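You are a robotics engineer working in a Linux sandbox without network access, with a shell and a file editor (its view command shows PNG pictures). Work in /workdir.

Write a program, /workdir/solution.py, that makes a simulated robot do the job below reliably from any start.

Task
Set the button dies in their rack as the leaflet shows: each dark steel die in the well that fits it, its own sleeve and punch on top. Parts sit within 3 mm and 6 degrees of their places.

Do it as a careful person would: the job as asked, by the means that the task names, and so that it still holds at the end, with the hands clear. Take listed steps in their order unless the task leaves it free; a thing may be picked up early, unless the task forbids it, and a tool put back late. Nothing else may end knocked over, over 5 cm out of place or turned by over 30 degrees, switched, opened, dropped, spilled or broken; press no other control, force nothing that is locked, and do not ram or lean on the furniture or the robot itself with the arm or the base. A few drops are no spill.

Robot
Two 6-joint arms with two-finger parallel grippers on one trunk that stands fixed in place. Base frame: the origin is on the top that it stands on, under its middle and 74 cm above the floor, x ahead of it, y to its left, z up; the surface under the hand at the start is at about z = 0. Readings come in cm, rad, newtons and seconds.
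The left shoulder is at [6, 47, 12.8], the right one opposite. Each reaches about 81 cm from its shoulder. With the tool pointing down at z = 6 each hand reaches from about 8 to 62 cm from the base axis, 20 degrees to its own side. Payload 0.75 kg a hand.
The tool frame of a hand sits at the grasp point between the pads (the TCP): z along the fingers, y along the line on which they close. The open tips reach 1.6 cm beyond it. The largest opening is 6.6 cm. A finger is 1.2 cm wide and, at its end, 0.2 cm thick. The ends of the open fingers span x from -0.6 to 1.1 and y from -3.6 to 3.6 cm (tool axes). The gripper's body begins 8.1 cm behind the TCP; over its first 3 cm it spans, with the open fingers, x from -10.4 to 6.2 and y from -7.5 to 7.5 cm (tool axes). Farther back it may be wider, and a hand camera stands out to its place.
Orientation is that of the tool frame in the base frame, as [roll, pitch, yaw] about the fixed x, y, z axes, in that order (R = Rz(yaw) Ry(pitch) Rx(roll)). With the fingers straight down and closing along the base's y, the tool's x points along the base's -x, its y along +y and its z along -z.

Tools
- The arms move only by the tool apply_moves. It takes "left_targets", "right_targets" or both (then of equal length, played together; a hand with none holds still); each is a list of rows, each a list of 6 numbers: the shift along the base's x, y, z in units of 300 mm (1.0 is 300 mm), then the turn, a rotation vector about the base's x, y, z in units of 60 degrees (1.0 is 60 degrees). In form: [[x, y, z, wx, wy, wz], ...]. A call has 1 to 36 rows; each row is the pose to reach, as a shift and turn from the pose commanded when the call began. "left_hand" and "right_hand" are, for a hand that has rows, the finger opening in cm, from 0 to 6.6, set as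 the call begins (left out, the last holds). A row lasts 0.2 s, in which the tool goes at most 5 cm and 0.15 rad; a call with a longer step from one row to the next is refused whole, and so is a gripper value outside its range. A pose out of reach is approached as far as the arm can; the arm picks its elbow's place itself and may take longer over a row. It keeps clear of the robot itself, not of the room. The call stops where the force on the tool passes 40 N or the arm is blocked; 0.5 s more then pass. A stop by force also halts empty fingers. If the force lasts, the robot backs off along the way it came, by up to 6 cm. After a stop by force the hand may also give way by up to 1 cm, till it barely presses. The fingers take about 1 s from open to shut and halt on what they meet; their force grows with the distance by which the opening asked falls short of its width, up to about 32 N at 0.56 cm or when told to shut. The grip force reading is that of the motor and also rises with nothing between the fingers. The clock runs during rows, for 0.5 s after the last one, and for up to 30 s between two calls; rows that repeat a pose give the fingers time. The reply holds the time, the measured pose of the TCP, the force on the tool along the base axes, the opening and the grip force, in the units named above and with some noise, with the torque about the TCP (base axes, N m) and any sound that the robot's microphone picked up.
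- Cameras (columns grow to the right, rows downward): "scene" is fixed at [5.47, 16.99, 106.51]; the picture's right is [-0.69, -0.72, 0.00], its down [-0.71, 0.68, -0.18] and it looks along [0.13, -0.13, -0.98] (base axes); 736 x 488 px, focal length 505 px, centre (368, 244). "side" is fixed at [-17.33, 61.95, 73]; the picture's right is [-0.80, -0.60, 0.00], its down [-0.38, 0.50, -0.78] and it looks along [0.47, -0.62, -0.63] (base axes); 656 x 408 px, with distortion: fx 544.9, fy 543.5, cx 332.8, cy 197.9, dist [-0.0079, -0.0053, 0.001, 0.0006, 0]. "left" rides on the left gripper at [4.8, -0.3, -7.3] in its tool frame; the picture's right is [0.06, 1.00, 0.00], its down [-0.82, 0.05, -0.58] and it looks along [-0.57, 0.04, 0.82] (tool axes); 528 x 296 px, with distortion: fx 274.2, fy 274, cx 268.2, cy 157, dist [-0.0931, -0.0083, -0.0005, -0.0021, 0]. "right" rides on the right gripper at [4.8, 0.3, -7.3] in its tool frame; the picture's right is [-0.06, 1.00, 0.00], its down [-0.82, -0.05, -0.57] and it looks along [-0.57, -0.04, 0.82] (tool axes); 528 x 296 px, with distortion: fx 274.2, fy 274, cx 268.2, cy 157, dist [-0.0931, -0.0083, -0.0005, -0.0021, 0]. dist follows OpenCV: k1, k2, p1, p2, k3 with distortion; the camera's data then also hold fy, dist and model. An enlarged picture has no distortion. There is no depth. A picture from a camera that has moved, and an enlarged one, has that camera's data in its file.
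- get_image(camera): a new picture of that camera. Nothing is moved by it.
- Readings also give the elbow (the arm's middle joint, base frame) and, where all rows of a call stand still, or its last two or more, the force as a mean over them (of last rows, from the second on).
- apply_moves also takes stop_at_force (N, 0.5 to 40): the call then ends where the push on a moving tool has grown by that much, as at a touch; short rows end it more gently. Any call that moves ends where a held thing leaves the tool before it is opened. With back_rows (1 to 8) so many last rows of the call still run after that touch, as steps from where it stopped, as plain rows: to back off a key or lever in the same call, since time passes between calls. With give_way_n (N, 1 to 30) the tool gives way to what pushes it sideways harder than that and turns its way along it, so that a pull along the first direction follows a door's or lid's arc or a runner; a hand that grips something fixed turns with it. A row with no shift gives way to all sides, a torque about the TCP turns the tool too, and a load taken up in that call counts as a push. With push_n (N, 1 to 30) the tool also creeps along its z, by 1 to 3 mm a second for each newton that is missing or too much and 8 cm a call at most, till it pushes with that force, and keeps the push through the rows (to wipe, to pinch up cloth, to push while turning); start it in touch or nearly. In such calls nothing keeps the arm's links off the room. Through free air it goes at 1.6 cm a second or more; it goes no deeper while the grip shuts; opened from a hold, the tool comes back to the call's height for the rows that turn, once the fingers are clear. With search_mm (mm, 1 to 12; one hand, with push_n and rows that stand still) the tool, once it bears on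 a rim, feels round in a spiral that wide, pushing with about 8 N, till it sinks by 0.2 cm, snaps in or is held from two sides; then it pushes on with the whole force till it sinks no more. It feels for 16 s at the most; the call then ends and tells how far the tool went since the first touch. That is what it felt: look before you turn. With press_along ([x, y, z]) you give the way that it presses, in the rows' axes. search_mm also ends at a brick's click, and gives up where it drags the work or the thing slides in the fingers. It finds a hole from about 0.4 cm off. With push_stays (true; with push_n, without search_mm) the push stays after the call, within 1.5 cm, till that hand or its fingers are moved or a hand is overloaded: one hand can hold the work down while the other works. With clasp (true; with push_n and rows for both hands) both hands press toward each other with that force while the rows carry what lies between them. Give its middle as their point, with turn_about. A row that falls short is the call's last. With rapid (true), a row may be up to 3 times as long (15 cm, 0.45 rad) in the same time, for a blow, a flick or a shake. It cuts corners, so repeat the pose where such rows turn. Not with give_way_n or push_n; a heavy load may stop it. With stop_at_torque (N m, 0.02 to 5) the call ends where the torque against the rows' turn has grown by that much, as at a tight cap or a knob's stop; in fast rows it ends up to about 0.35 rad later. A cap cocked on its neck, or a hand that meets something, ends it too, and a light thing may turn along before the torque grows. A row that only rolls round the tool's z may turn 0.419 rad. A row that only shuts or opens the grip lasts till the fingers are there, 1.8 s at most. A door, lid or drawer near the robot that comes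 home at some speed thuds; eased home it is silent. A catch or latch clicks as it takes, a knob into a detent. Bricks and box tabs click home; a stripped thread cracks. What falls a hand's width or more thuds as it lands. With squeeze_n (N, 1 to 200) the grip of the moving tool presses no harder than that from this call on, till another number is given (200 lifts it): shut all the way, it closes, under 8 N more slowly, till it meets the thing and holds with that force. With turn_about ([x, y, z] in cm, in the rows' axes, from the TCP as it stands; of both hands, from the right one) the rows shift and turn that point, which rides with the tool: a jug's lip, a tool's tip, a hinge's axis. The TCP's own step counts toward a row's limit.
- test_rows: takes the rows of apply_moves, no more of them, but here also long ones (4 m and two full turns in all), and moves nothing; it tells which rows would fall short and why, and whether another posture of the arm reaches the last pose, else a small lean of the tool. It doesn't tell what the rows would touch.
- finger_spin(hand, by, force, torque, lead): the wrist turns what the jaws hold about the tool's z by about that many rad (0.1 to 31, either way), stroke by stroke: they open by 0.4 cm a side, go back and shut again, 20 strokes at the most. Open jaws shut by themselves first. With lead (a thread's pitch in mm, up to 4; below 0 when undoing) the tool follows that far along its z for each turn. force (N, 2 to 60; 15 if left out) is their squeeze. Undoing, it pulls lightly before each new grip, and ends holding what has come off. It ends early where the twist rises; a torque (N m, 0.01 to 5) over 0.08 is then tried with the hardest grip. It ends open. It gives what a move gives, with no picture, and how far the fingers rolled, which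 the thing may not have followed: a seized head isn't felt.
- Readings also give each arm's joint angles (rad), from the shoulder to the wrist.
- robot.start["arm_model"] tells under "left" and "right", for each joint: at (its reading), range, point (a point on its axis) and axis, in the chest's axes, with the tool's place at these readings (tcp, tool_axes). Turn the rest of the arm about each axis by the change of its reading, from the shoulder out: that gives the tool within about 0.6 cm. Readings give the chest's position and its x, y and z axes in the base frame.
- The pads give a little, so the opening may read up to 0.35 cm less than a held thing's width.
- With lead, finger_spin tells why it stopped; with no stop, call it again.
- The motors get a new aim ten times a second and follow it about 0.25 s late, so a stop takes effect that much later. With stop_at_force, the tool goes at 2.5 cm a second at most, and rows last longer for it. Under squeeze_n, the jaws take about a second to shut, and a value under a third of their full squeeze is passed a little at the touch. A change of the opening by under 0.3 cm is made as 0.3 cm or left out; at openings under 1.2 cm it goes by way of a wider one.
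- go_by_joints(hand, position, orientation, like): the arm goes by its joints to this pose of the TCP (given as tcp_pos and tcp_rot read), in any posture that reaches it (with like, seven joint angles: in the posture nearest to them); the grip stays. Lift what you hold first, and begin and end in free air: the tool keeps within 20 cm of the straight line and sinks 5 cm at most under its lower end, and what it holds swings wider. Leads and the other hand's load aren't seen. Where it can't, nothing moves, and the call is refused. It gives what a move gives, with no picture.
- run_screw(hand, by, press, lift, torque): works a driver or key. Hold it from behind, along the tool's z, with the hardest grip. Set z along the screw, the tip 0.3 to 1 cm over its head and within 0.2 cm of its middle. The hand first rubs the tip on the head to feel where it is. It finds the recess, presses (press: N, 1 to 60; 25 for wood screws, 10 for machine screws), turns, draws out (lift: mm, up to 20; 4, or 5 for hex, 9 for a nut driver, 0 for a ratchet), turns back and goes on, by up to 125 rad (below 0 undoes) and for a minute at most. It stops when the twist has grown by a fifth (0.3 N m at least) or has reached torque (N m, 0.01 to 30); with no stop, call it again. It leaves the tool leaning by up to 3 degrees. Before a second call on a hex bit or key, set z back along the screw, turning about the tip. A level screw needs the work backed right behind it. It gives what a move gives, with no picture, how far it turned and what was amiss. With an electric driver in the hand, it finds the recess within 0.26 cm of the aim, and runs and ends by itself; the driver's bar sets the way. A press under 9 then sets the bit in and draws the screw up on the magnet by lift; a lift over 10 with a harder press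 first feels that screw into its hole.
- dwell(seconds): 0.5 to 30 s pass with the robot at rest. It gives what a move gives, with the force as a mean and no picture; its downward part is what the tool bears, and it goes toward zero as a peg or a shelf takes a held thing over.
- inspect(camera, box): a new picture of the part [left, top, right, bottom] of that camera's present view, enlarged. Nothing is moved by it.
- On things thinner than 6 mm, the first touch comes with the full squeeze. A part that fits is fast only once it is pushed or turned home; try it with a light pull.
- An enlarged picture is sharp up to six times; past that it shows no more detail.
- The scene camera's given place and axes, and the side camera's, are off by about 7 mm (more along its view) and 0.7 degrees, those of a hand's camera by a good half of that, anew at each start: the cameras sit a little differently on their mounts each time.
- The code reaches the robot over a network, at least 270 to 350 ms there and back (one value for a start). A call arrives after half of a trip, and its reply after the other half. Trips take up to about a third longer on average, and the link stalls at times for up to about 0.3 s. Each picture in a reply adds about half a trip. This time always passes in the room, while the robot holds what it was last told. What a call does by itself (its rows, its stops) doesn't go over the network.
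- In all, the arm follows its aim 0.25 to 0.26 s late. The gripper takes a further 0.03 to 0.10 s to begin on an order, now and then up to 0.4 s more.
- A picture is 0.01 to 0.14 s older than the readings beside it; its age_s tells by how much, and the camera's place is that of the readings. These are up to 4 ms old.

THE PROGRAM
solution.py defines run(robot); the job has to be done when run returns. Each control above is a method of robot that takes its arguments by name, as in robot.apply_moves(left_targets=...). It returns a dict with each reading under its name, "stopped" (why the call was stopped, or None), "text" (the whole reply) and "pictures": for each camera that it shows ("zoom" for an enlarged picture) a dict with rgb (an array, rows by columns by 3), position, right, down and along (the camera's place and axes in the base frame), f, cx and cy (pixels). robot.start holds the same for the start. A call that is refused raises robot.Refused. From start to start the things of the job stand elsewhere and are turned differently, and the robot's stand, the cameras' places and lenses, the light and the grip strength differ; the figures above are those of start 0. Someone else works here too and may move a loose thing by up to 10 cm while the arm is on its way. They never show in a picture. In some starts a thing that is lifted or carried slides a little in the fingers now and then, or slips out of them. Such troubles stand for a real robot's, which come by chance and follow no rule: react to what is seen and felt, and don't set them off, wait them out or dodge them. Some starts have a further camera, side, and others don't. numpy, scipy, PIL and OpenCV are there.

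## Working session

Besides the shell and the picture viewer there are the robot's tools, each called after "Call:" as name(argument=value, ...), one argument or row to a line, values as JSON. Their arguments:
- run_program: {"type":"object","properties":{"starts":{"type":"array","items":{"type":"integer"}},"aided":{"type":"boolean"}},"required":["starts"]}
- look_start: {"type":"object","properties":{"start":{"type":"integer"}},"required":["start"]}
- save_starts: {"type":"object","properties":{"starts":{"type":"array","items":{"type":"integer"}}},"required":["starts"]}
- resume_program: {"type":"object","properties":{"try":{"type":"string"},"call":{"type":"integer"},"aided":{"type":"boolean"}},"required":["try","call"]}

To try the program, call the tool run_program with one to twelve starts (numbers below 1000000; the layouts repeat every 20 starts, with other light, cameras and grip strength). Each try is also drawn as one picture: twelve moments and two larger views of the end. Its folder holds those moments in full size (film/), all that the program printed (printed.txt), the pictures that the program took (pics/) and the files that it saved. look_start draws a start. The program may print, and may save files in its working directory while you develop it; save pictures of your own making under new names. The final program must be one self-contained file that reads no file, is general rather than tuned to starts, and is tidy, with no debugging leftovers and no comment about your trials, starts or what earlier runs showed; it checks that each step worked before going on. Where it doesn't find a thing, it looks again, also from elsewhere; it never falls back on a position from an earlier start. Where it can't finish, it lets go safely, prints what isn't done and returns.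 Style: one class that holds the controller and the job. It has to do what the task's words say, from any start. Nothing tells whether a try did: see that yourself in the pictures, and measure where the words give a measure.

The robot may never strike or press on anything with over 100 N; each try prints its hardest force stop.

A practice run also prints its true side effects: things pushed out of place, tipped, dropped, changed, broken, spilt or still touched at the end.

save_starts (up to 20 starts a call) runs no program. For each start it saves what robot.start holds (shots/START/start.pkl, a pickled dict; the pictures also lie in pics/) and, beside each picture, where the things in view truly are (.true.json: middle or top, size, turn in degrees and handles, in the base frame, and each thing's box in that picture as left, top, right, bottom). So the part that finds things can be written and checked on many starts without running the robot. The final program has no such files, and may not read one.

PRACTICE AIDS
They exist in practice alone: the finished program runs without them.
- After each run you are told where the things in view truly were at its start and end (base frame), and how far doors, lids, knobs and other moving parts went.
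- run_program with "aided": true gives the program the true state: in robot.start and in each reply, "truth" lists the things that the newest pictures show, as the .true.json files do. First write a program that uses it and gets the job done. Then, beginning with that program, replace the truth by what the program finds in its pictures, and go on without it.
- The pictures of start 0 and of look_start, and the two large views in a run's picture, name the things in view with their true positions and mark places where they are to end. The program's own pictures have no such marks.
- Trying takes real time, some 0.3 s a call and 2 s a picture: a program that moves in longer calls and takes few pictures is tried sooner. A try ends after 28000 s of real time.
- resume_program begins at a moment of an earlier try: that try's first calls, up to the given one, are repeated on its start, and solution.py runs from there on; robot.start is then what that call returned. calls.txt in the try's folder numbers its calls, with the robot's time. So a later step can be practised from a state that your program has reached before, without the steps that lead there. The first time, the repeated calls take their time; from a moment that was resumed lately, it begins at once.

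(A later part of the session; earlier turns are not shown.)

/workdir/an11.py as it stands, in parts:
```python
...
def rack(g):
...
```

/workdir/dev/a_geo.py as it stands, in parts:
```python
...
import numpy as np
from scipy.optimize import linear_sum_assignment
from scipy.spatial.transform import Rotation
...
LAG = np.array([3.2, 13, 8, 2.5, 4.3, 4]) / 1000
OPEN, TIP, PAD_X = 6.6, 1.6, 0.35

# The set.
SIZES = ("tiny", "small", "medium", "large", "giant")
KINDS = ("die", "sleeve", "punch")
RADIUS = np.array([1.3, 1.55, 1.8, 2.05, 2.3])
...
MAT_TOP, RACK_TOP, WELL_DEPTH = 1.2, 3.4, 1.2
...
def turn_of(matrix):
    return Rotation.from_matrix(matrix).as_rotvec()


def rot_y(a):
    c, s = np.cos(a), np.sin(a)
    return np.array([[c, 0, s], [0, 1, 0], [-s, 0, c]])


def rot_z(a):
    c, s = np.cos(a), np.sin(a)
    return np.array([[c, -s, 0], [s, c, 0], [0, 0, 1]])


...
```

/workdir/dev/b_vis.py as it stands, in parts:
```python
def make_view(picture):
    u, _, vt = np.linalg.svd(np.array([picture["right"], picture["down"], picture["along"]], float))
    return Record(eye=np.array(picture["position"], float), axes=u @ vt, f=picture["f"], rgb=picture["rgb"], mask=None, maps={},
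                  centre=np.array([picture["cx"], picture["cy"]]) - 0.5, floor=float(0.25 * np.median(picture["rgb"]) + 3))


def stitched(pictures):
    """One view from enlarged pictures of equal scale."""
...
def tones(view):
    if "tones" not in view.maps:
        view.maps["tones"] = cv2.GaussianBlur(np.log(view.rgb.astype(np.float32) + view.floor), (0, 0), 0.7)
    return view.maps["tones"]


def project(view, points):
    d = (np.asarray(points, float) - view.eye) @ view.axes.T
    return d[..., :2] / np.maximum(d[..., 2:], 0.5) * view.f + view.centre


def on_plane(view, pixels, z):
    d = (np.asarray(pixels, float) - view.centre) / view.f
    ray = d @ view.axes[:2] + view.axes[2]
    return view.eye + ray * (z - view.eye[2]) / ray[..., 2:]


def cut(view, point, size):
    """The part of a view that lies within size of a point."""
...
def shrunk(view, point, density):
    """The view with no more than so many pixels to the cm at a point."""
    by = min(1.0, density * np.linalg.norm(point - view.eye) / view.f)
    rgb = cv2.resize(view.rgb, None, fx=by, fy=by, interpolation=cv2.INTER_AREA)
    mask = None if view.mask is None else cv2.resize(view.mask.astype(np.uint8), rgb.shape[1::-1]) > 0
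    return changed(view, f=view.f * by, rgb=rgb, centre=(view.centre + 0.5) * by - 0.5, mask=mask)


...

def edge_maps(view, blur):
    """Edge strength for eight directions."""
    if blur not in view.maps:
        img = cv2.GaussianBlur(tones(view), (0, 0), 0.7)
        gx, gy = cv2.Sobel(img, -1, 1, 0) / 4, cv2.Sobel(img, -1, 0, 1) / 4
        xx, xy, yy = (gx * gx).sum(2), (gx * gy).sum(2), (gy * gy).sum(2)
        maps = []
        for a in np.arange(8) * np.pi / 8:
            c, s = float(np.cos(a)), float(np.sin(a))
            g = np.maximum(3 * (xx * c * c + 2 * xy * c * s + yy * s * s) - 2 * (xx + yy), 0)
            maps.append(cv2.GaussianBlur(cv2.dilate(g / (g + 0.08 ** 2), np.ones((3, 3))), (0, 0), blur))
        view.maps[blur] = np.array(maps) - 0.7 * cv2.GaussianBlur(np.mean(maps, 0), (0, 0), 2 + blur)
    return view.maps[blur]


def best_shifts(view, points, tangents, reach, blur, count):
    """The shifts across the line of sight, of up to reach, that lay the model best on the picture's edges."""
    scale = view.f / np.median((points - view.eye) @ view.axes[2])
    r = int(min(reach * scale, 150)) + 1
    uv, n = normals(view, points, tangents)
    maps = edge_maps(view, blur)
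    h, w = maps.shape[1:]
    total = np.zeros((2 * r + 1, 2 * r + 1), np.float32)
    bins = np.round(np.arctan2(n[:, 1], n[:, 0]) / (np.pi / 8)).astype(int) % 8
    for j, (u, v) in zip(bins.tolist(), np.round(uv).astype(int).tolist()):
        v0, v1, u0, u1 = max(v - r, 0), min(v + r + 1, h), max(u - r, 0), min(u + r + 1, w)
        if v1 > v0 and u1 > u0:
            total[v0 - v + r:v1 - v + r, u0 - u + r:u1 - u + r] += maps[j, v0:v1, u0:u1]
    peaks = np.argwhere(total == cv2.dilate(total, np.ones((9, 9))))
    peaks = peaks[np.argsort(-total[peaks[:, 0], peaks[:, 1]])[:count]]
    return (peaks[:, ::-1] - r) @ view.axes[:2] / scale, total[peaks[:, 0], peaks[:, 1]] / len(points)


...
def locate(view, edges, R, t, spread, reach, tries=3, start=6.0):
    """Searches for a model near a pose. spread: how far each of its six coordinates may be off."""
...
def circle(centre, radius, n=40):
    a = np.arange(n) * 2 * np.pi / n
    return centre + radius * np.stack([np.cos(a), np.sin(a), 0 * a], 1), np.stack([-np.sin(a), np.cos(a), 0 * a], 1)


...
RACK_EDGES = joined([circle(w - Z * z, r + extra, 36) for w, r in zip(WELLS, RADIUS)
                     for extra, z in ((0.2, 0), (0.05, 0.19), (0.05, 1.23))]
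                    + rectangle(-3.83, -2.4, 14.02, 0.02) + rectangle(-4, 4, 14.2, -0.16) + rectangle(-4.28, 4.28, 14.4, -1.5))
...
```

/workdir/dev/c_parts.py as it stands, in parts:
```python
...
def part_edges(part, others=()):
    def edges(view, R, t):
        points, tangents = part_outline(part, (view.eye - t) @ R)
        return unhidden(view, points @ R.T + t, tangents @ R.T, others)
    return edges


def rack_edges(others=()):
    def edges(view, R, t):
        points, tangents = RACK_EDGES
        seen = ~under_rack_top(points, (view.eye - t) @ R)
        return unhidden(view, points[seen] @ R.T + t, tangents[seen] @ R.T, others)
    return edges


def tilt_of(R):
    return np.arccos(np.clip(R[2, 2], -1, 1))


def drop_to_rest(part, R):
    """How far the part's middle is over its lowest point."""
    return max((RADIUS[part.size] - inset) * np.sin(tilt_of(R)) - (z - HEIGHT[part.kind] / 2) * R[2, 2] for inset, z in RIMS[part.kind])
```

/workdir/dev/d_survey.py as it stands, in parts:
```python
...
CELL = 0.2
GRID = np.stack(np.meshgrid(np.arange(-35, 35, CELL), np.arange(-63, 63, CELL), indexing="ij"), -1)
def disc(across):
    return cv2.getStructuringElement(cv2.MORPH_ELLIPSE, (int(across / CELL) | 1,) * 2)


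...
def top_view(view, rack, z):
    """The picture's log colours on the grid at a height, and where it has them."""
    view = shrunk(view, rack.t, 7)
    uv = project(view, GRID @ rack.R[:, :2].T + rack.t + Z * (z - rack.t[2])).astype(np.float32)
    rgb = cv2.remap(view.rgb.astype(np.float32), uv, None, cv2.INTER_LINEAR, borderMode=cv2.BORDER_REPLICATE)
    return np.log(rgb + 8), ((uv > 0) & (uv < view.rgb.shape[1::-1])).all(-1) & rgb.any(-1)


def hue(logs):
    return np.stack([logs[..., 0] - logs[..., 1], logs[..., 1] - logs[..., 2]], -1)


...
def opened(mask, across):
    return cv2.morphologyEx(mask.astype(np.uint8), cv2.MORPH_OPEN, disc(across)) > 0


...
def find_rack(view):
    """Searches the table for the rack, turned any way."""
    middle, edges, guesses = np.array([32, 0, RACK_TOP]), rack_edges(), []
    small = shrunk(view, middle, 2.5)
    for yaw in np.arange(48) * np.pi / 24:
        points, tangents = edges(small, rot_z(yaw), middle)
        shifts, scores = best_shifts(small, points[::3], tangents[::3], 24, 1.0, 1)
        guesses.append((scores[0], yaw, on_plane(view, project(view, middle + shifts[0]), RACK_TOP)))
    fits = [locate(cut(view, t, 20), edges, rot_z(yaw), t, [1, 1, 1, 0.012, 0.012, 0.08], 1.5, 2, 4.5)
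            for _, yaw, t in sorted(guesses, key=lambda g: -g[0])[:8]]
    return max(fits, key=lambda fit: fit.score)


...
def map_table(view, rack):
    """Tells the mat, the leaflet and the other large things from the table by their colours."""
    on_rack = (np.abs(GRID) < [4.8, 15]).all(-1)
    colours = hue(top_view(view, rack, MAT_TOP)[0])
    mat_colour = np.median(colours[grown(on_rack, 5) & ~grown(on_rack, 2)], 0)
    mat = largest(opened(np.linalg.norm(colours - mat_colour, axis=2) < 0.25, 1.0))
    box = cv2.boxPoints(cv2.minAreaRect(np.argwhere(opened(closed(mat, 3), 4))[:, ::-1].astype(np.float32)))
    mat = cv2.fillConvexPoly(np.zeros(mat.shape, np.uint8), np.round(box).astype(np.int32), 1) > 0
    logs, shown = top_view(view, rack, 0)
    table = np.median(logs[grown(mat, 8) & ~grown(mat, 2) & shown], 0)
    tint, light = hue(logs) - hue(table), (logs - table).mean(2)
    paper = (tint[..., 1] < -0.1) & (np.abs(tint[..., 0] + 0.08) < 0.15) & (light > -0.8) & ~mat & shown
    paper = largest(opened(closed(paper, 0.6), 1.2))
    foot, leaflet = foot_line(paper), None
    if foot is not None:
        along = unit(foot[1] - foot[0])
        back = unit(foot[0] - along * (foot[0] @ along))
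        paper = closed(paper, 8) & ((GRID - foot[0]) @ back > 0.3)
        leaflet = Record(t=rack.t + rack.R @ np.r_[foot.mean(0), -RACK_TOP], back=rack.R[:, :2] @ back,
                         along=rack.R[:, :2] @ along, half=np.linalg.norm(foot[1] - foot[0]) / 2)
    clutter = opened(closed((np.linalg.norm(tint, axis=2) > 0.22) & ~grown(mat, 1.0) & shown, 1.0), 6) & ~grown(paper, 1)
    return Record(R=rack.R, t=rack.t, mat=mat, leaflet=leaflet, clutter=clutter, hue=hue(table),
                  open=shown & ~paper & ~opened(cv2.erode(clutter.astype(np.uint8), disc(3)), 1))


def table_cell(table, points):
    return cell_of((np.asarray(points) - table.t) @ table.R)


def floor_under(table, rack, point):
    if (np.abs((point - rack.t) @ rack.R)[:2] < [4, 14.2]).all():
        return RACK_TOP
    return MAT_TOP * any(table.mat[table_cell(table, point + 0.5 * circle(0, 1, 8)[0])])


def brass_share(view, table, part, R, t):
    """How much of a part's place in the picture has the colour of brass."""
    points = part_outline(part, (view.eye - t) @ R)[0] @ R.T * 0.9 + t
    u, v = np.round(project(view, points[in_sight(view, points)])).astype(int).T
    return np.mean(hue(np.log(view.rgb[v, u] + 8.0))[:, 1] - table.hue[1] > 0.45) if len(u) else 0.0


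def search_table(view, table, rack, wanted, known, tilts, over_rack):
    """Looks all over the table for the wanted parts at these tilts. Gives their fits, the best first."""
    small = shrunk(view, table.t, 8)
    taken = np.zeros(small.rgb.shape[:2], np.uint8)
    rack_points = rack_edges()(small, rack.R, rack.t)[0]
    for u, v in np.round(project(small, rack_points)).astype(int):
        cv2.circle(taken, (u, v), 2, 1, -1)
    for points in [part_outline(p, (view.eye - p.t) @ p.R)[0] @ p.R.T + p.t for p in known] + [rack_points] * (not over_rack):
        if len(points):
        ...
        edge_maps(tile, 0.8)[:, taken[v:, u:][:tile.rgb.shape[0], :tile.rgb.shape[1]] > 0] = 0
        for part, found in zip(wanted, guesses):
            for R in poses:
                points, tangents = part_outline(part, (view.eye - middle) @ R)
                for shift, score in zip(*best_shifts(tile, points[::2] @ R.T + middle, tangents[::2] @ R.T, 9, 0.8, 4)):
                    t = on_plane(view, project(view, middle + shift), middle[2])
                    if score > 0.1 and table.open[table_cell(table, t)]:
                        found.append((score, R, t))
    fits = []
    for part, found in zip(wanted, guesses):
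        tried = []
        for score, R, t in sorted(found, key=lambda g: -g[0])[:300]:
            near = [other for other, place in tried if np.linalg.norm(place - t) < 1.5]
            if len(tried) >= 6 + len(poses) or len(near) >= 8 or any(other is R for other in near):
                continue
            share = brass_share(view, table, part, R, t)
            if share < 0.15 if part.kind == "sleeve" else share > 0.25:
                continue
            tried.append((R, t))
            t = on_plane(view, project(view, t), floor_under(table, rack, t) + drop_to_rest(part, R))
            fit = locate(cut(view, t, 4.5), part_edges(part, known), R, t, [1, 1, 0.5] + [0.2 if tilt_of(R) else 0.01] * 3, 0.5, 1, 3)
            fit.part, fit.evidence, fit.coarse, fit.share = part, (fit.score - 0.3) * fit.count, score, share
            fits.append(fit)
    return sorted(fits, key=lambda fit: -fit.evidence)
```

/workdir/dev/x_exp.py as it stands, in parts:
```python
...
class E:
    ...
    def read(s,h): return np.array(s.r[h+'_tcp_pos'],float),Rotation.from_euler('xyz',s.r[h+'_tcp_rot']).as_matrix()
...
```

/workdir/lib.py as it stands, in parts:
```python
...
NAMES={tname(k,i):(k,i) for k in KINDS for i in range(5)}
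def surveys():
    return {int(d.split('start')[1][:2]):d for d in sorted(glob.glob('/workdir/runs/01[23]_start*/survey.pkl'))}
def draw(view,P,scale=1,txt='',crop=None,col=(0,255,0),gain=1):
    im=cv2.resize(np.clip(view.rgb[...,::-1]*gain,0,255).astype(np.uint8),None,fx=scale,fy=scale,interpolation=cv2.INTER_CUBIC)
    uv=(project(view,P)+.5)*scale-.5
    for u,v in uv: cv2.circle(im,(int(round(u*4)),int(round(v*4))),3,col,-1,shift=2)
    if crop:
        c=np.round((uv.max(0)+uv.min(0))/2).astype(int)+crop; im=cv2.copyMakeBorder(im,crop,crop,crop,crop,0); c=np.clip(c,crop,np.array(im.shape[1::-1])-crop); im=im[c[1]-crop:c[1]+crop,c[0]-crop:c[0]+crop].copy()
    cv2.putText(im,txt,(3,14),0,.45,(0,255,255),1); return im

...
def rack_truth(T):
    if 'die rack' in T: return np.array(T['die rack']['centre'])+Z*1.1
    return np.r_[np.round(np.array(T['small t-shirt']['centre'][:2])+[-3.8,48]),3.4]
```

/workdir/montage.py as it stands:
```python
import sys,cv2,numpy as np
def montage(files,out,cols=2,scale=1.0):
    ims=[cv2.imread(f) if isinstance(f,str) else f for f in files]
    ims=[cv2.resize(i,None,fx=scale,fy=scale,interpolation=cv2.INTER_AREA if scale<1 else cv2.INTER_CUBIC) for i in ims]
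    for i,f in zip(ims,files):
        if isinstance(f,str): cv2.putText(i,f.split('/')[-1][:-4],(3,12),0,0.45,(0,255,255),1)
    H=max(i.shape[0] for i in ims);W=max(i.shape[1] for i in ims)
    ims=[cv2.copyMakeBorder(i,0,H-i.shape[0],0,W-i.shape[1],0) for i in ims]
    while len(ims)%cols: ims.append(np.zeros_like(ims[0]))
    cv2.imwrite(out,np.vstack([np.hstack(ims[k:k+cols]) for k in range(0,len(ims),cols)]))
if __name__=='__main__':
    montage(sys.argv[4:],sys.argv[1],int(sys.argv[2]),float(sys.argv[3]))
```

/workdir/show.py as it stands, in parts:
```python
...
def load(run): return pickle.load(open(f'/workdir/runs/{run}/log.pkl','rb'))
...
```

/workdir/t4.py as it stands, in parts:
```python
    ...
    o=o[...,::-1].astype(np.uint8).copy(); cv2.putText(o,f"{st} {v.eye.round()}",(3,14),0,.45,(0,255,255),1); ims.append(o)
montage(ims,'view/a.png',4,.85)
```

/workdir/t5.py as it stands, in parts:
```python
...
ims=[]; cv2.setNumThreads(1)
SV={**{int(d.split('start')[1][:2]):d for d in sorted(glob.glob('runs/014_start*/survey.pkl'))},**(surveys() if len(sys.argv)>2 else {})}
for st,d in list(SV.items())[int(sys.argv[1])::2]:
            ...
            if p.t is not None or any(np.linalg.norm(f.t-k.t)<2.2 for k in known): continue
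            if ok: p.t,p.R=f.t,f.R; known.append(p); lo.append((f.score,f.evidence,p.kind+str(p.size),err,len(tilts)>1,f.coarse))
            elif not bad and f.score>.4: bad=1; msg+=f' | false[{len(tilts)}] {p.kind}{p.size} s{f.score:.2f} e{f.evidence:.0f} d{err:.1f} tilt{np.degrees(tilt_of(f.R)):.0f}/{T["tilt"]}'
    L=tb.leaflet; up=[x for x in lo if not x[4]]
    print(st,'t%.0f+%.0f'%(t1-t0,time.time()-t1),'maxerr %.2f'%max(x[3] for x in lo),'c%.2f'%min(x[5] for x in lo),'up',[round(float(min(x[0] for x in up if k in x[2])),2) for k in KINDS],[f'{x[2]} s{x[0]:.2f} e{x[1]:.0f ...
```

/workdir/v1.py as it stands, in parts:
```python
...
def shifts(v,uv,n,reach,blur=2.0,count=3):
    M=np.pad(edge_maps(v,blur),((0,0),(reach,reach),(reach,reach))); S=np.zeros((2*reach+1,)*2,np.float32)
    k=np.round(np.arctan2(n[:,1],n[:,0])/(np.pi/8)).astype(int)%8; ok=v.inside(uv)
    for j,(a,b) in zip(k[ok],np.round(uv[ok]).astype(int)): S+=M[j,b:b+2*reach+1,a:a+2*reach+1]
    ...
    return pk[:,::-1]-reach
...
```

```bash
cd /workdir && cat > t6.py <<'E'
from lib import *
SV={**{int(d.split('start')[1][:2]):d for d in sorted(glob.glob('runs/014_start*/survey.pkl'))},**surveys()}
for st in (31,33,35,37,39):
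    D=pickle.load(open(SV[st],'rb')); f=find_rack(make_view(D['plain'])); print(st,f.score,f.t-rack_truth(D['truth']),np.degrees(turn_of(f.R)))
for st,n in((47,'medium button die'),(56,'large die punch'),(51,'medium die punch')):
    D=pickle.load(open(SV[st],'rb')); v=stitched(D['tiles']); f=find_rack(make_view(D['plain']))
    f2=locate(cut(v,f.t,20),rack_edges(),f.R,f.t,[1,1,2,.012,.012,.03],0,1,3); c=rack_truth(D['truth'])
    v.eye=v.eye+Z*(RACK_TOP-f2.t[2]); rack=Record(R=rot_z(np.arctan2(f2.R[1,0],f2.R[0,0])),t=np.r_[f2.t[:2],RACK_TOP]); tb=map_table(v,rack)
    T=D['truth'][n]; t=(np.array(T['centre'])-c)@rack.R.T+rack.t; p=Record(kind=NAMES[n][0],size=NAMES[n][1])
    fits=search_table(v,tb,rack,[p],[],[0,.5,1.45],False)
    print(st,n,[(round(float(f.coarse),2),round(float(f.score),2),round(np.degrees(tilt_of(f.R))),round(np.degrees(np.arctan2(f.R[1,2],f.R[0,2])))) for f in fits if np.linalg.norm(f.t-t)<2.5],len(fits),min(f.coarse for f in fits))
    sm=cut(shrunk(v,tb.t,8),t,8); res=[]
    for a in np.linspace(0,6.283,20,False):
        R=rot_z(a)@rot_y(1.45); P,Tn=part_edges(p)(sm,R,t); cs=best_shifts(sm,P[::2],Tn[::2],2,.8,1)[1][0]
        f=locate(cut(v,t,4.5),part_edges(p),R,t,[1,1,.5,.2,.2,.2],.5,1,3); res.append((round(np.degrees(a)),round(float(cs),2),round(float(f.score),2)))
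    print('   ',res)
E
python3 t6.py
```

```text
31 0.5257300470621092 [-0.35 -5.71  0.97] [-0.48  0.11  0.26]
33 0.662094870523212 [-2.12  0.32 -0.41] [ 0.45 -0.02 -0.19]
35 0.8157239943587363 [ 1.17  2.16 -0.04] [ 0.    0.1  -0.18]
37 0.7396897928677434 [-0.6   0.52 -0.41] [-0.01 -0.01  0.75]
39 0.6712526374697748 [-0.3  -0.43  0.51] [ 0.04 -0.18  0.19]
47 medium button die [] 37 0.5305491
    [(0, 0.4, 0.27), (18, 0.36, 0.27), (36, 0.24, 0.22), (54, 0.27, 0.32), (72, 0.36, 0.78), (90, 0.4, 0.78), (108, 0.26, 0.19), (126, 0.23, 0.22), (144, 0.34, 0.26), (162, 0.38, 0.3), (180, 0.41, 0.26), (198, 0.35, 0.24), (216, 0.23, 0.16), (234, 0.25, 0.21), (252, 0.38, 0.35), (270, 0.42, 0.36), (288, 0.3, 0.22), (306, 0.2, 0.22), (324, 0.33, 0.22), (342, 0.43, 0.22)]
56 large die punch [] 37 0.58823395
    [(0, 0.36, 0.43), (18, 0.33, 0.38), (36, 0.21, 0.25), (54, 0.23, 0.21), (72, 0.28, 0.29), (90, 0.36, 0.29), (108, 0.33, 0.19), (126, 0.26, 0.18), (144, 0.16, 0.2), (162, 0.2, 0.17), (180, 0.28, 0.39), (198, 0.28, 0.4), (216, 0.31, 0.23), (234, 0.29, 0.19), (252, 0.31, 0.24), (270, 0.43, 0.26), (288, 0.45, 0.32), (306, 0.31, 0.24), (324, 0.23, 0.22), (342, 0.21, 0.3)]
51 medium die punch [] 37 0.580729
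    [(0, 0.34, 0.74), (18, 0.37, 0.75), (36, 0.33, 0.37), (54, 0.24, 0.35), (72, 0.25, 0.37), (90, 0.3, 0.4), (108, 0.36, 0.42), (126, 0.33, 0.37), (144, 0.33, 0.36), (162, 0.34, 0.42), (180, 0.39, 0.5), (198, 0.42, 0.47), (216, 0.34, 0.42), (234, 0.39, 0.39), (252, 0.36, 0.33), (270, 0.41, 0.36), (288, 0.39, 0.44), (306, 0.29, 0.36), (324, 0.26, 0.38), (342, 0.26, 0.39)]
```

```bash
cd /workdir && python3 - <<'E'
s=open('dev/b_vis.py').read()
a=s.index('def edge_maps'); b=s.index('def best_shifts')
s=s[:a]+'''def edge_maps(view, blur):
    """How near each pixel is to an edge, for eight directions."""
    if blur not in view.maps:
        gx, gy = cv2.Sobel(tones(view), -1, 1, 0) / 4, cv2.Sobel(tones(view), -1, 0, 1) / 4
        xx, xy, yy = (gx * gx).sum(2), (gx * gy).sum(2), (gy * gy).sum(2)
        maps = []
        for a in np.arange(8) * np.pi / 8:
            c, s = float(np.cos(a)), float(np.sin(a))
            across = xx * c * c + 2 * xy * c * s + yy * s * s
            beside = np.zeros((3, 3), np.uint8)
            beside[[1 + round(s), 1 - round(s)], [1 + round(c), 1 - round(c)]] = 1
            g = np.maximum(5 * across - 4 * (xx + yy), 0) * (across >= cv2.dilate(across, beside))
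            maps.append(cv2.GaussianBlur(cv2.dilate(g / (g + 0.06 ** 2), np.ones((3, 3))), (0, 0), blur))
        view.maps[blur] = np.array(maps) - 0.7 * cv2.GaussianBlur(np.mean(maps, 0), (0, 0), 2 + blur)
    return view.maps[blur]


'''+s[b:]
open('dev/b_vis.py','w').write(s)
E
python3 t6.py
```

```text
31 0.5697595287845908 [-0.24 -0.53 -0.44] [0.04 0.1  0.47]
33 0.6622529556616734 [-2.12  0.32 -0.42] [ 0.44 -0.02 -0.19]
35 0.8154864541055482 [ 1.17  2.16 -0.02] [ 0.06  0.09 -0.14]
37 0.740090966369991 [-0.6   0.52 -0.39] [-0.01 -0.02  0.74]
39 0.6710941213793495 [-0.29 -0.43  0.52] [ 0.01 -0.19  0.23]
47 medium button die [(0.46, 0.78, 90, 85)] 37 0.44695428
    [(0, 0.33, 0.27), (18, 0.3, 0.28), (36, 0.17, 0.23), (54, 0.21, 0.32), (72, 0.25, 0.78), (90, 0.4, 0.78), (108, 0.22, 0.21), (126, 0.14, 0.22), (144, 0.19, 0.26), (162, 0.29, 0.3), (180, 0.28, 0.26), (198, 0.24, 0.24), (216, 0.16, 0.21), (234, 0.19, 0.21), (252, 0.28, 0.35), (270, 0.34, 0.36), (288, 0.21, 0.21), (306, 0.1, 0.22), (324, 0.27, 0.22), (342, 0.3, 0.23)]
56 large die punch [] 37 0.48778525
    [(0, 0.27, 0.43), (18, 0.28, 0.38), (36, 0.15, 0.23), (54, 0.15, 0.22), (72, 0.25, 0.28), (90, 0.33, 0.29), (108, 0.23, 0.22), (126, 0.18, 0.18), (144, 0.15, 0.21), (162, 0.19, 0.18), (180, 0.21, 0.4), (198, 0.27, 0.28), (216, 0.19, 0.22), (234, 0.2, 0.2), (252, 0.23, 0.25), (270, 0.29, 0.26), (288, 0.28, 0.33), (306, 0.18, 0.19), (324, 0.17, 0.21), (342, 0.19, 0.27)]
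51 medium die punch [] 37 0.52305084
    [(0, 0.31, 0.74), (18, 0.37, 0.75), (36, 0.23, 0.41), (54, 0.15, 0.34), (72, 0.17, 0.36), (90, 0.32, 0.39), (108, 0.33, 0.45), (126, 0.21, 0.29), (144, 0.24, 0.39), (162, 0.33, 0.37), (180, 0.33, 0.5), (198, 0.32, 0.47), (216, 0.25, 0.42), (234, 0.25, 0.38), (252, 0.26, 0.38), (270, 0.3, 0.41), (288, 0.31, 0.44), (306, 0.13, 0.37), (324, 0.15, 0.38), (342, 0.21, 0.4)]
```

```bash
cd /workdir && python3 - <<'E'
s=open('dev/d_survey.py').read()
a=s.index("    fits = []\n    for part, found in zip(wanted, guesses):")
s=s[:a]+'''    fits = []
    for part, found in zip(wanted, guesses):
        places = []
        for _, R, t in sorted(found, key=lambda g: -g[0]):
            if len(places) < 8 and all(np.linalg.norm(place - t) > 2 for place in places):
                share = brass_share(view, table, part, R, t)
                if share > 0.15 if part.kind == "sleeve" else share < 0.25:
                    places.append(t)
        fits += [fit_part(view, table, rack, part, t, poses, known) for t in places]
    return sorted(fits, key=lambda fit: -fit.evidence)
'''
s=s.replace('''def search_table(''','''def fit_part(view, table, rack, part, place, poses, others, reach=1.8):
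    """The best of these poses for a part near a place."""
    near = shrunk(cut(view, place, 4 + reach), place, 18)
    rough, edges, fits = shrunk(near, place, 9), part_edges(part, others), []
    for R in poses:
        t = on_plane(view, project(view, place), floor_under(table, rack, place) + drop_to_rest(part, R))
        fits.append(locate(rough, edges, R, t, [2, 2, 0.5] + [0.3 if tilt_of(R) else 0.01] * 3, reach, 2, 2))
    fits = [locate(near, edges, fit.R, fit.t, [1, 1, 0.5] + [0.2 if tilt_of(fit.R) > 0.1 else 0.01] * 3, 0, 1, 2)
            for fit in sorted(fits, key=lambda fit: (0.3 - fit.score) * fit.count)[:5]]
    for fit in fits:
        fit.part, fit.evidence = part, (fit.score - 0.3) * fit.count
    return max(fits, key=lambda fit: fit.evidence)


def search_table(''')
s=s.replace("small = shrunk(view, middle, 2.5)","small = shrunk(view, middle, 3.5)").replace("points[::3], tangents[::3], 24, 1.0, 1)\n        guesses.append((scores[0], yaw, on_plane(view, project(view, middle + shifts[0]), RACK_TOP)))",
"points[::3], tangents[::3], 24, 1.0, 2)\n        guesses += [(score, yaw, on_plane(view, project(view, middle + shift), RACK_TOP)) for shift, score in zip(shifts, scores)]").replace("shifts, scores = best_shifts(small, points[::3]","shifts, scores = best_shifts(small, points[::3]").replace("key=lambda g: -g[0])[:8]]\n    return max(fits","key=lambda g: -g[0])[:10]]\n    return max(fits")
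open('dev/d_survey.py','w').write(s)
s=open('t5.py').read()
s=s.replace(",f.coarse))",",0))").replace("'c%.2f'%min(x[5] for x in lo),","'rack%.2f'%f2.score,").replace("elif not bad and f.score>.4","elif not bad and f.score>(.4 if len(tilts)>1 else .52)")
open('t5.py','w').write(s)
E
export OMP_NUM_THREADS=1; timeout 560 python3 t5.py 0 a > o0.txt & timeout 560 python3 t5.py 1 a > o1.txt; wait; cat o0.txt o1.txt | sort
```

```text
20 t1+14 maxerr 0.18 rack0.80 up [0.73, 0.79, 0.62] ['punch3 s0.65 e50'] 
21 t1+17 maxerr 0.22 rack0.73 up [0.68, 0.75, 0.56] ['die1 s0.78 e78'] 
22 t1+31 maxerr 0.15 rack0.68 up [0.67, 0.76, 0.65] ['sleeve1 s0.72 e85', 'die1 s0.76 e77'] 
23 t1+17 maxerr 0.14 rack0.73 up [0.74, 0.76, 0.64] [] MISSING small button die  | false[3] die1 s0.56 e51 d25.2 tilt98/75
24 t1+23 maxerr 0.19 rack0.74 up [0.71, 0.79, 0.59] ['punch3 s0.67 e52', 'punch0 s0.75 e50']  | false[1] punch0 s0.54 e15 d42.3 tilt0/92
25 t1+14 maxerr 0.21 rack0.68 up [0.72, 0.79, 0.61] ['punch3 s0.63 e47'] 
26 t1+38 maxerr 0.25 rack0.72 up [0.66, 0.76, 0.64] ['sleeve1 s0.78 e114', 'die1 s0.70 e80'] MISSING tiny button die  | false[1] sleeve1 s0.55 e58 d0.4 tilt0/33 | false[1] sleeve1 s0.55 e58 d0.4 tilt0/33 | false[3] die0 s0.54 e41 d81.9 tilt91/90
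27 t1+30 maxerr 0.12 rack0.72 up [0.74, 0.77, 0.63] ['sleeve1 s0.76 e95', 'die2 s0.79 e86'] 
28 t1+27 maxerr 0.14 rack0.72 up [0.75, 0.76, 0.62] ['sleeve1 s0.81 e105', 'punch1 s0.76 e57']  | false[1] punch1 s0.52 e18 d67.2 tilt0/90
29 t1+14 maxerr 0.17 rack0.73 up [0.72, 0.78, 0.67] ['punch0 s0.76 e52']  | false[1] punch0 s0.58 e21 d0.1 tilt0/77
30 t1+4 maxerr 0.18 rack0.70 up [0.72, 0.77, 0.6] [] 
31 t1+14 maxerr 0.18 rack0.73 up [0.71, 0.79, 0.59] ['punch2 s0.79 e62'] 
32 t1+26 maxerr 0.32 rack0.66 up [0.69, 0.78, 0.65] ['sleeve0 s0.71 e75', 'punch3 s0.71 e57'] 
33 t1+25 maxerr 0.39 rack0.68 up [0.67, 0.78, 0.68] ['die2 s0.84 e94'] MISSING small die punch  | false[3] punch1 s0.64 e39 d50.4 tilt80/77
34 t1+31 maxerr 0.22 rack0.71 up [0.7, 0.73, 0.63] ['sleeve4 s0.75 e141', 'punch3 s0.68 e54'] 
35 t1+15 maxerr 0.21 rack0.77 up [0.69, 0.77, 0.58] ['punch4 s0.70 e61'] 
36 t1+14 maxerr 0.30 rack0.77 up [0.73, 0.79, 0.55] [] MISSING large die punch  | false[3] punch3 s0.57 e39 d56.6 tilt85/77
37 t1+4 maxerr 0.13 rack0.75 up [0.73, 0.8, 0.66] [] 
38 t1+4 maxerr 0.15 rack0.70 up [0.74, 0.78, 0.55] [] 
39 t1+18 maxerr 0.19 rack0.64 up [0.68, 0.75, 0.63] ['sleeve1 s0.77 e98'] 
42 t1+28 maxerr 0.10 rack0.81 up [0.65, 0.75, 0.61] ['sleeve1 s0.80 e104', 'die1 s0.71 e68'] 
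44 t1+22 maxerr 0.37 rack0.81 up [0.74, 0.75, 0.67] ['punch3 s0.67 e53', 'punch0 s0.75 e51'] 
46 t1+39 maxerr 0.15 rack0.84 up [0.69, 0.77, 0.65] ['sleeve1 s0.81 e109', 'die0 s0.70 e60'] MISSING small button die  | false[3] die1 s0.46 e30 d45.9 tilt94/72
47 t1+29 maxerr 0.15 rack0.87 up [0.74, 0.77, 0.73] ['sleeve1 s0.75 e91', 'die2 s0.78 e86'] 
48 t1+27 maxerr 0.14 rack0.82 up [0.7, 0.77, 0.6] ['sleeve1 s0.83 e109', 'punch1 s0.76 e57'] 
49 t1+14 maxerr 0.15 rack0.77 up [0.67, 0.73, 0.58] ['punch0 s0.63 e37'] 
51 t1+14 maxerr 0.24 rack0.82 up [0.69, 0.77, 0.59] ['punch2 s0.75 e58'] 
52 t1+23 maxerr 0.16 rack0.82 up [0.64, 0.76, 0.59] ['sleeve0 s0.71 e77', 'punch3 s0.68 e55'] 
54 t1+28 maxerr 0.49 rack0.81 up [0.61, 0.68, 0.63] ['sleeve4 s0.80 e154', 'punch3 s0.72 e60'] 
56 t1+14 maxerr 0.06 rack0.80 up [0.58, 0.71, 0.61] [] MISSING large die punch  | false[3] punch3 s0.49 e26 d63.8 tilt84/77
```

```bash
cd /workdir && cat > t6.py <<'E'
from lib import *
SV={**{int(d.split('start')[1][:2]):d for d in sorted(glob.glob('runs/014_start*/survey.pkl'))},**surveys()}
ims=[]
for st,n in((23,'small button die'),(26,'tiny button die'),(33,'small die punch'),(36,'large die punch'),(46,'small button die'),(56,'large die punch')):
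    D=pickle.load(open(SV[st],'rb')); v=stitched(D['tiles']); f=find_rack(make_view(D['plain']))
    f2=locate(cut(v,f.t,20),rack_edges(),f.R,f.t,[1,1,2,.012,.012,.03],0,1,3); c=rack_truth(D['truth'])
    v.eye=v.eye+Z*(RACK_TOP-f2.t[2]); rack=Record(R=rot_z(np.arctan2(f2.R[1,0],f2.R[0,0])),t=np.r_[f2.t[:2],RACK_TOP]); tb=map_table(v,rack)
    W=lambda n:(np.array(D['truth'][n]['centre'])-c)@rack.R.T+rack.t
    p=Record(kind=NAMES[n][0],size=NAMES[n][1]); known=[Record(kind=k,size=i,t=W(m),R=np.eye(3)) for m,(k,i) in NAMES.items() if m!=n]
    fits=search_table(v,tb,rack,[p],known,[0,.5,1.45],False)
    im=(np.exp(top_view(v,rack,0)[0])-8)[...,::-1].clip(0,255).astype(np.uint8).copy(); im[~tb.open]//=2
    for t,col in [(f.t,(255,255,0)) for f in fits]+[(W(n),(0,255,0))]: i,j=table_cell(tb,t); cv2.circle(im,(int(j),int(i)),12,col,1)
    ims.append(np.hstack([im[::-1,::-1],cv2.resize(cut(v,W(n),5).rgb[...,::-1],(200,350))*0]))
    w=cut(v,W(n),5); f=fit_part(v,tb,rack,p,W(n),[rot_z(a)@rot_y(1.45) for a in np.arange(20)*.314],[]); d=draw(w,part_edges(p)(w,f.R,f.t)[0],200/w.rgb.shape[1],'%d %.2f'%(st,f.score)); ims[-1][:d.shape[0],-200:]=d[:,:200]
montage(ims,'view/a.png',2,.9)
E
python3 t6.py
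```

```text
(no output)
```

View /workdir/view/a.png

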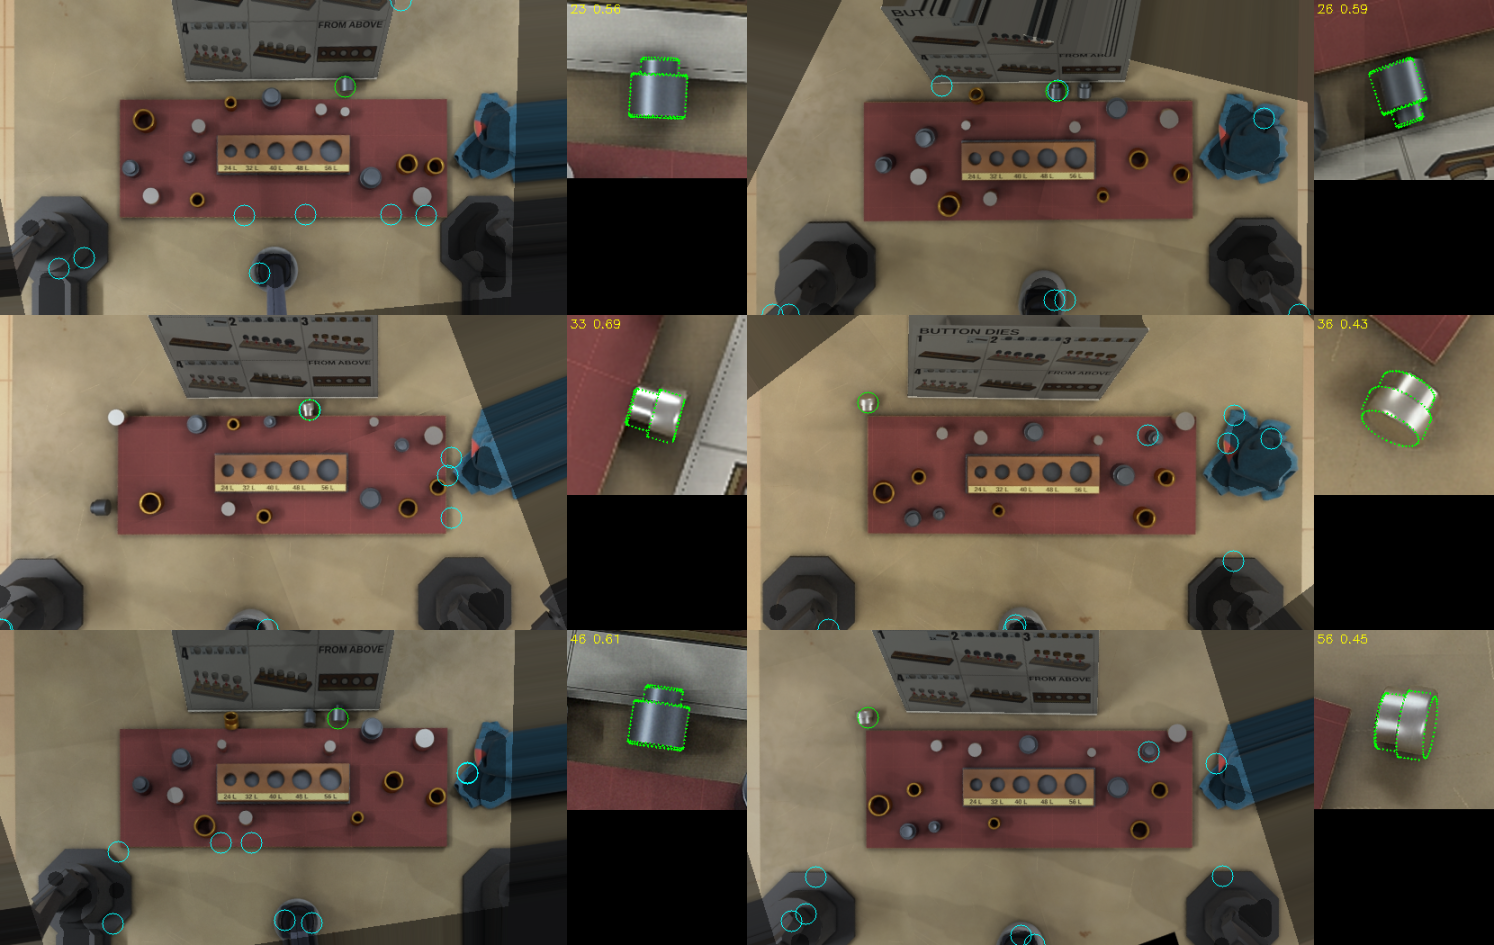

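```bash
cd /workdir && python3 - <<'E'
s=open('dev/d_survey.py').read()
a=s.index("def fit_part(")
s=s[:a]+'''def fit_part(view, table, rack, part, place, poses, others, reach=2.2):
    """The best of these poses for a part near a place."""
    near = shrunk(cut(view, place, 3.5 + reach), place, 18)
    rough, edges, fits = shrunk(near, place, 9), part_edges(part, others), []
    for R in poses:
        t = on_plane(view, project(view, place), floor_under(table, rack, place) + drop_to_rest(part, R))
        fits.append(locate(rough, edges, R, t, [2, 2, 0.5] + [0.3 if tilt_of(R) else 0.01] * 3, reach, 2, 2))
    fits = [locate(near, edges, fit.R, fit.t, [1, 1, 0.5] + [0.2 if tilt_of(fit.R) > 0.1 else 0.01] * 3, 0, 1, 2)
            for fit in sorted(fits, key=lambda fit: (0.3 - fit.score) * fit.count)[:5]]
    for fit in fits:
        brass = brass_share(view, table, part, fit.R, fit.t)
        fit.evidence = (fit.score - 0.3) * fit.count * (brass > 0.15 if part.kind == "sleeve" else brass < 0.25)
    return max(fits, key=lambda fit: fit.evidence)


def outline_on_grid(view, table, points, z):
    """The cells at a height that these points' hull covers in the view."""
    cells = np.stack(table_cell(table, on_plane(view, project(view, points), z))[::-1], 1)
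    return cv2.fillConvexPoly(np.zeros(GRID.shape[:2], np.uint8), cv2.convexHull(cells.astype(np.int32)), 1) > 0


def find_spots(view, table, rack, known, over_rack):
    """Places where something small and not yet known stands out from what lies beside it, the plainest first."""
    logs, shown = top_view(view, table, 2.5)
    features = np.dstack([2 * hue(logs), 0.6 * logs.mean(2)])
    beside = median_filter(features[:, ::3], (1, 25, 1), mode="nearest").repeat(3, 1)[:, :GRID.shape[1]]
    bodies = [np.vstack([circle(foot + Z * z, r)[0] for z in (0, high)]) for foot, r, high in ROBOT]
    bodies += [np.vstack([circle(Z * z, RADIUS[p.size] + 0.5)[0] for z in (-1.7, 1.7)]) @ p.R.T + p.t for p in known]
    bodies += [1.05 * RACK_EDGES[0] @ rack.R.T + rack.t] * (not over_rack)
    usable = shown & table.open & ~np.any([outline_on_grid(view, table, points, 2.5) for points in bodies], 0)
    odd = (np.minimum(np.linalg.norm(features - beside, axis=2), 0.6) * usable).astype(np.float32)
    odd = cv2.GaussianBlur(cv2.morphologyEx(cv2.blur(odd, (3, 3)), cv2.MORPH_OPEN, disc(1.2)), (0, 0), 0.9 / CELL)
    peaks = np.argwhere((odd == cv2.dilate(odd, disc(4.4))) & (odd > 0.06))
    return [table.t + table.R @ np.r_[GRID[i, j], 2.5 - RACK_TOP] for i, j in sorted(peaks, key=lambda p: -odd[p[0], p[1]])]


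def identify(view, table, rack, parts, over_rack=False):
    """Gives a pose to those parts without one that the view shows."""
    any_way = [rot_z(a) @ rot_y(tilt) for tilt, n in ((0, 1), (0.5, 8), (1.45, 18)) for a in np.arange(n) * 2 * np.pi / n]
    for kinds, poses, least in ((KINDS[:2], any_way[:1], 0.62), (KINDS, any_way, 0.5), (KINDS, any_way, 0.4)):
        known = [part for part in parts if part.t is not None]
        wanted = [part for part in parts if part.t is None and part.kind in kinds]
        spots = find_spots(view, table, rack, known, over_rack)[:len(parts) - len(known) + 2 + 5 * over_rack] if wanted else []
        if not spots:
            continue
        fits = [[fit_part(view, table, rack, part, spot, poses, known) for spot in spots] for part in wanted]
        gain = np.array([[fit.evidence * (fit.score > least) for fit in row] for row in fits])
        for i, j in sorted(zip(*linear_sum_assignment(gain, maximize=True)), key=lambda pair: -gain[pair]):
            fit = fits[i][j]
            if gain[i, j] > 0.8 * gain[:, j].max() > 0 and all(np.linalg.norm(fit.t - part.t) > 2.2 for part in known):
                wanted[i].R, wanted[i].t, wanted[i].fit = fit.R, fit.t, fit
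                known.append(wanted[i])
'''
s=s.replace("open=shown & ~paper & ~opened(cv2.erode(clutter.astype(np.uint8), disc(3)), 1))","open=shown & ~paper & ~clutter)")
open('dev/d_survey.py','w').write(s)
s=open('dev/a_geo.py').read()
s=s.replace("from scipy.optimize","from scipy.ndimage import median_filter\nfrom scipy.optimize")
s=s.replace("OPEN, TIP, PAD_X = 6.6, 1.6, 0.35\n","OPEN, TIP, PAD_X = 6.6, 1.6, 0.35\n# The robot's two feet and its mast, as (foot, radius, height).\nROBOT = [(np.array([6.0, 47, 0]), 10.5, 14), (np.array([6.0, -47, 0]), 10.5, 14), (np.zeros(3), 6, 30)]\n")
open('dev/a_geo.py','w').write(s)
E
cat > t5.py <<'E'
from lib import *
ims=[]; cv2.setNumThreads(1)
SV={**{int(d.split('start')[1][:2]):d for d in sorted(glob.glob('runs/014_start*/survey.pkl'))},**surveys()}
if len(sys.argv)>2: SV={k:SV[k] for k in eval(sys.argv[2])}
for st,d in list(SV.items())[int(sys.argv[1])::2]:
    D=pickle.load(open(d,'rb')); v=stitched(D['tiles']); t0=time.time(); f=find_rack(make_view(D['plain']))
    f2=locate(cut(v,f.t,20),rack_edges(),f.R,f.t,[1,1,2,.012,.012,.03],0,1,3); c=rack_truth(D['truth'])
    v.eye=v.eye+Z*(RACK_TOP-f2.t[2]); rack=Record(R=rot_z(np.arctan2(f2.R[1,0],f2.R[0,0])),t=np.r_[f2.t[:2],RACK_TOP])
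    tb=map_table(v,rack); t1=time.time()
    parts=[Record(kind=k,size=i,R=None,t=None,n=n) for n,(k,i) in NAMES.items()]; identify(v,tb,rack,parts); msg=[]; E=[]
    for p in parts:
        T=D['truth'][p.n]
        if p.t is None: msg.append(f'MISSING {p.kind}{p.size}/{T["tilt"]}'); continue
        err=np.linalg.norm(((p.t-rack.t)@rack.R+c-T['centre'])[:2]); tl=np.degrees(tilt_of(p.R)); E.append(err)
        if err>.8 or abs(tl-T['tilt'])>12: msg.append(f'WRONG {p.kind}{p.size} d{err:.1f} tilt{tl:.0f}/{T["tilt"]} s{p.fit.score:.2f}')
        elif T['tilt']: msg.append(f'{p.kind}{p.size} s{p.fit.score:.2f}')
    print(st,'t%.0f'%(time.time()-t1),'maxerr %.2f'%max(E),*msg,flush=True)
E
export OMP_NUM_THREADS=1; timeout 560 python3 t5.py 0 > o0.txt & timeout 560 python3 t5.py 1 > o1.txt; wait; cat o0.txt o1.txt | sort
```

```text
20 t37 maxerr 81.24 WRONG punch0 d34.3 tilt103/0 s0.49 MISSING punch2/0 WRONG punch3 d81.2 tilt26/90 s0.42
21 t40 maxerr 87.45 die1 s0.78 WRONG punch3 d87.5 tilt76/0 s0.48
22 t46 maxerr 46.91 die1 s0.76 sleeve1 s0.72 WRONG punch0 d30.1 tilt71/0 s0.47 WRONG punch2 d0.3 tilt14/0 s0.86 WRONG punch3 d46.9 tilt81/0 s0.71
23 t54 maxerr 45.62 WRONG die0 d38.6 tilt71/0 s0.63 WRONG die1 d37.6 tilt22/75 s0.48 WRONG punch0 d45.6 tilt88/0 s0.60 WRONG punch1 d26.4 tilt24/0 s0.66 MISSING punch2/0 WRONG punch4 d0.8 tilt37/0 s0.55
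24 t48 maxerr 0.32 MISSING die0/0 MISSING punch0/92 MISSING punch3/77
25 t30 maxerr 19.06 WRONG punch0 d19.1 tilt16/0 s0.51 MISSING punch3/90
26 t59 maxerr 0.37 die0 s0.59 die1 s0.70 sleeve1 s0.78 MISSING punch0/0
27 t55 maxerr 27.75 WRONG die2 d27.8 tilt78/90 s0.54 sleeve1 s0.77 MISSING punch0/0 WRONG punch2 d0.3 tilt16/0 s0.80 WRONG punch3 d0.4 tilt22/0 s0.81
28 t44 maxerr 58.64 sleeve1 s0.81 WRONG punch0 d38.7 tilt94/0 s0.57 WRONG punch1 d58.6 tilt71/90 s0.40
29 t46 maxerr 62.85 MISSING die2/0 WRONG punch0 d62.8 tilt74/77 s0.43
30 t29 maxerr 84.92 WRONG punch0 d0.4 tilt16/0 s0.74 WRONG punch1 d0.5 tilt21/0 s0.73 WRONG punch3 d84.9 tilt20/0 s0.51
31 t37 maxerr 31.40 WRONG punch0 d5.1 tilt26/0 s0.68 WRONG punch1 d31.4 tilt32/0 s0.54 WRONG punch2 d26.2 tilt79/77 s0.40
32 t45 maxerr 0.21 sleeve0 s0.71 MISSING punch0/0 MISSING punch3/90
33 t49 maxerr 67.41 die2 s0.84 MISSING punch0/0 WRONG punch1 d67.4 tilt90/77 s0.41 WRONG punch2 d0.6 tilt22/0 s0.91 WRONG punch4 d47.5 tilt68/0 s0.50
42 t48 maxerr 68.86 die1 s0.71 sleeve1 s0.80 WRONG punch0 d30.2 tilt102/0 s0.40 WRONG punch3 d68.9 tilt83/0 s0.40
44 t51 maxerr 55.71 MISSING die0/0 MISSING punch0/92 WRONG punch1 d55.7 tilt80/0 s0.42 MISSING punch3/77
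46 t52 maxerr 11.48 die0 s0.71 die1 s0.61 sleeve1 s0.81 WRONG punch0 d11.5 tilt25/0 s0.50
47 t52 maxerr 50.75 WRONG die2 d50.8 tilt97/90 s0.47 sleeve1 s0.75 MISSING punch0/0
48 t42 maxerr 39.66 sleeve1 s0.82 WRONG punch0 d39.7 tilt107/0 s0.43 MISSING punch1/90
49 t30 maxerr 0.28 MISSING punch0/77 WRONG punch1 d0.3 tilt12/0 s0.86
51 t33 maxerr 41.40 WRONG punch0 d41.4 tilt93/0 s0.47 MISSING punch2/77
52 t58 maxerr 47.08 WRONG die2 d47.1 tilt93/0 s0.43 sleeve0 s0.71 MISSING punch0/0 MISSING punch3/90
54 t52 maxerr 0.25 sleeve4 s0.80 MISSING punch0/0 MISSING punch3/77
56 t38 maxerr 74.80 WRONG punch3 d74.8 tilt81/77 s0.42
```

```bash
cd /workdir && cat > t6.py <<'E'
from lib import *
SV={**{int(d.split('start')[1][:2]):d for d in sorted(glob.glob('runs/014_start*/survey.pkl'))},**surveys()}
ims=[]
for st,d in SV.items():
    D=pickle.load(open(d,'rb')); v=stitched(D['tiles']); f=find_rack(make_view(D['plain']))
    f2=locate(cut(v,f.t,20),rack_edges(),f.R,f.t,[1,1,2,.012,.012,.03],0,1,3); c=rack_truth(D['truth'])
    v.eye=v.eye+Z*(RACK_TOP-f2.t[2]); rack=Record(R=rot_z(np.arctan2(f2.R[1,0],f2.R[0,0])),t=np.r_[f2.t[:2],RACK_TOP]); tb=map_table(v,rack)
    W=lambda n:(np.array(D['truth'][n]['centre'])-c)@rack.R.T+rack.t
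    sp=find_spots(v,tb,rack,[],False); dd=np.linalg.norm(np.array([W(n) for n in NAMES])[:,None,:2]-np.array(sp)[None,:,:2],axis=2)
    print(st,len(sp),'%.1f'%dd.min(1).max(),dd.argmin(1).max(),end=' | ')
    if st not in(44,47,56,24,23,32): continue
    im=(np.exp(top_view(v,rack,2.5)[0])-8)[...,::-1].clip(0,255).astype(np.uint8).copy(); im[~tb.open]//=2; im=im[::-1,::-1].copy()
    for k,t in enumerate(sp): i,j=table_cell(tb,t); cv2.putText(im,str(k),(im.shape[1]-int(j)-6,im.shape[0]-int(i)+4),0,.45,(0,255,0) if dd[:,k].min()<2 else (255,255,0),1)
    ims.append(im)
montage(ims,'view/a.png',2,1)
E
python3 t6.py
```

```text
42 25 1.2 19 | 44 28 2.4 23 | 46 28 0.7 18 | 47 28 2.9 19 | 48 26 6.3 18 | 49 26 2.1 19 | 51 26 2.4 19 | 52 28 2.0 21 | 54 28 1.6 18 | 56 26 1.0 17 | 20 29 0.8 18 | 21 29 1.8 19 | 22 27 0.9 20 | 23 26 0.5 20 | 24 30 2.6 20 | 25 26 0.4 17 | 26 33 0.9 20 | 28 34 1.2 20 | 29 28 2.8 19 | 27 25 2.7 19 | 30 26 0.7 17 | 31 25 4.8 20 | 32 26 2.0 19 | 33 30 2.0 22 | 34 29 1.9 18 | 35 26 2.1 19 | 36 31 1.4 17 | 37 27 1.4 17 | 38 27 1.5 17 | 39 28 0.8 22 | 
```

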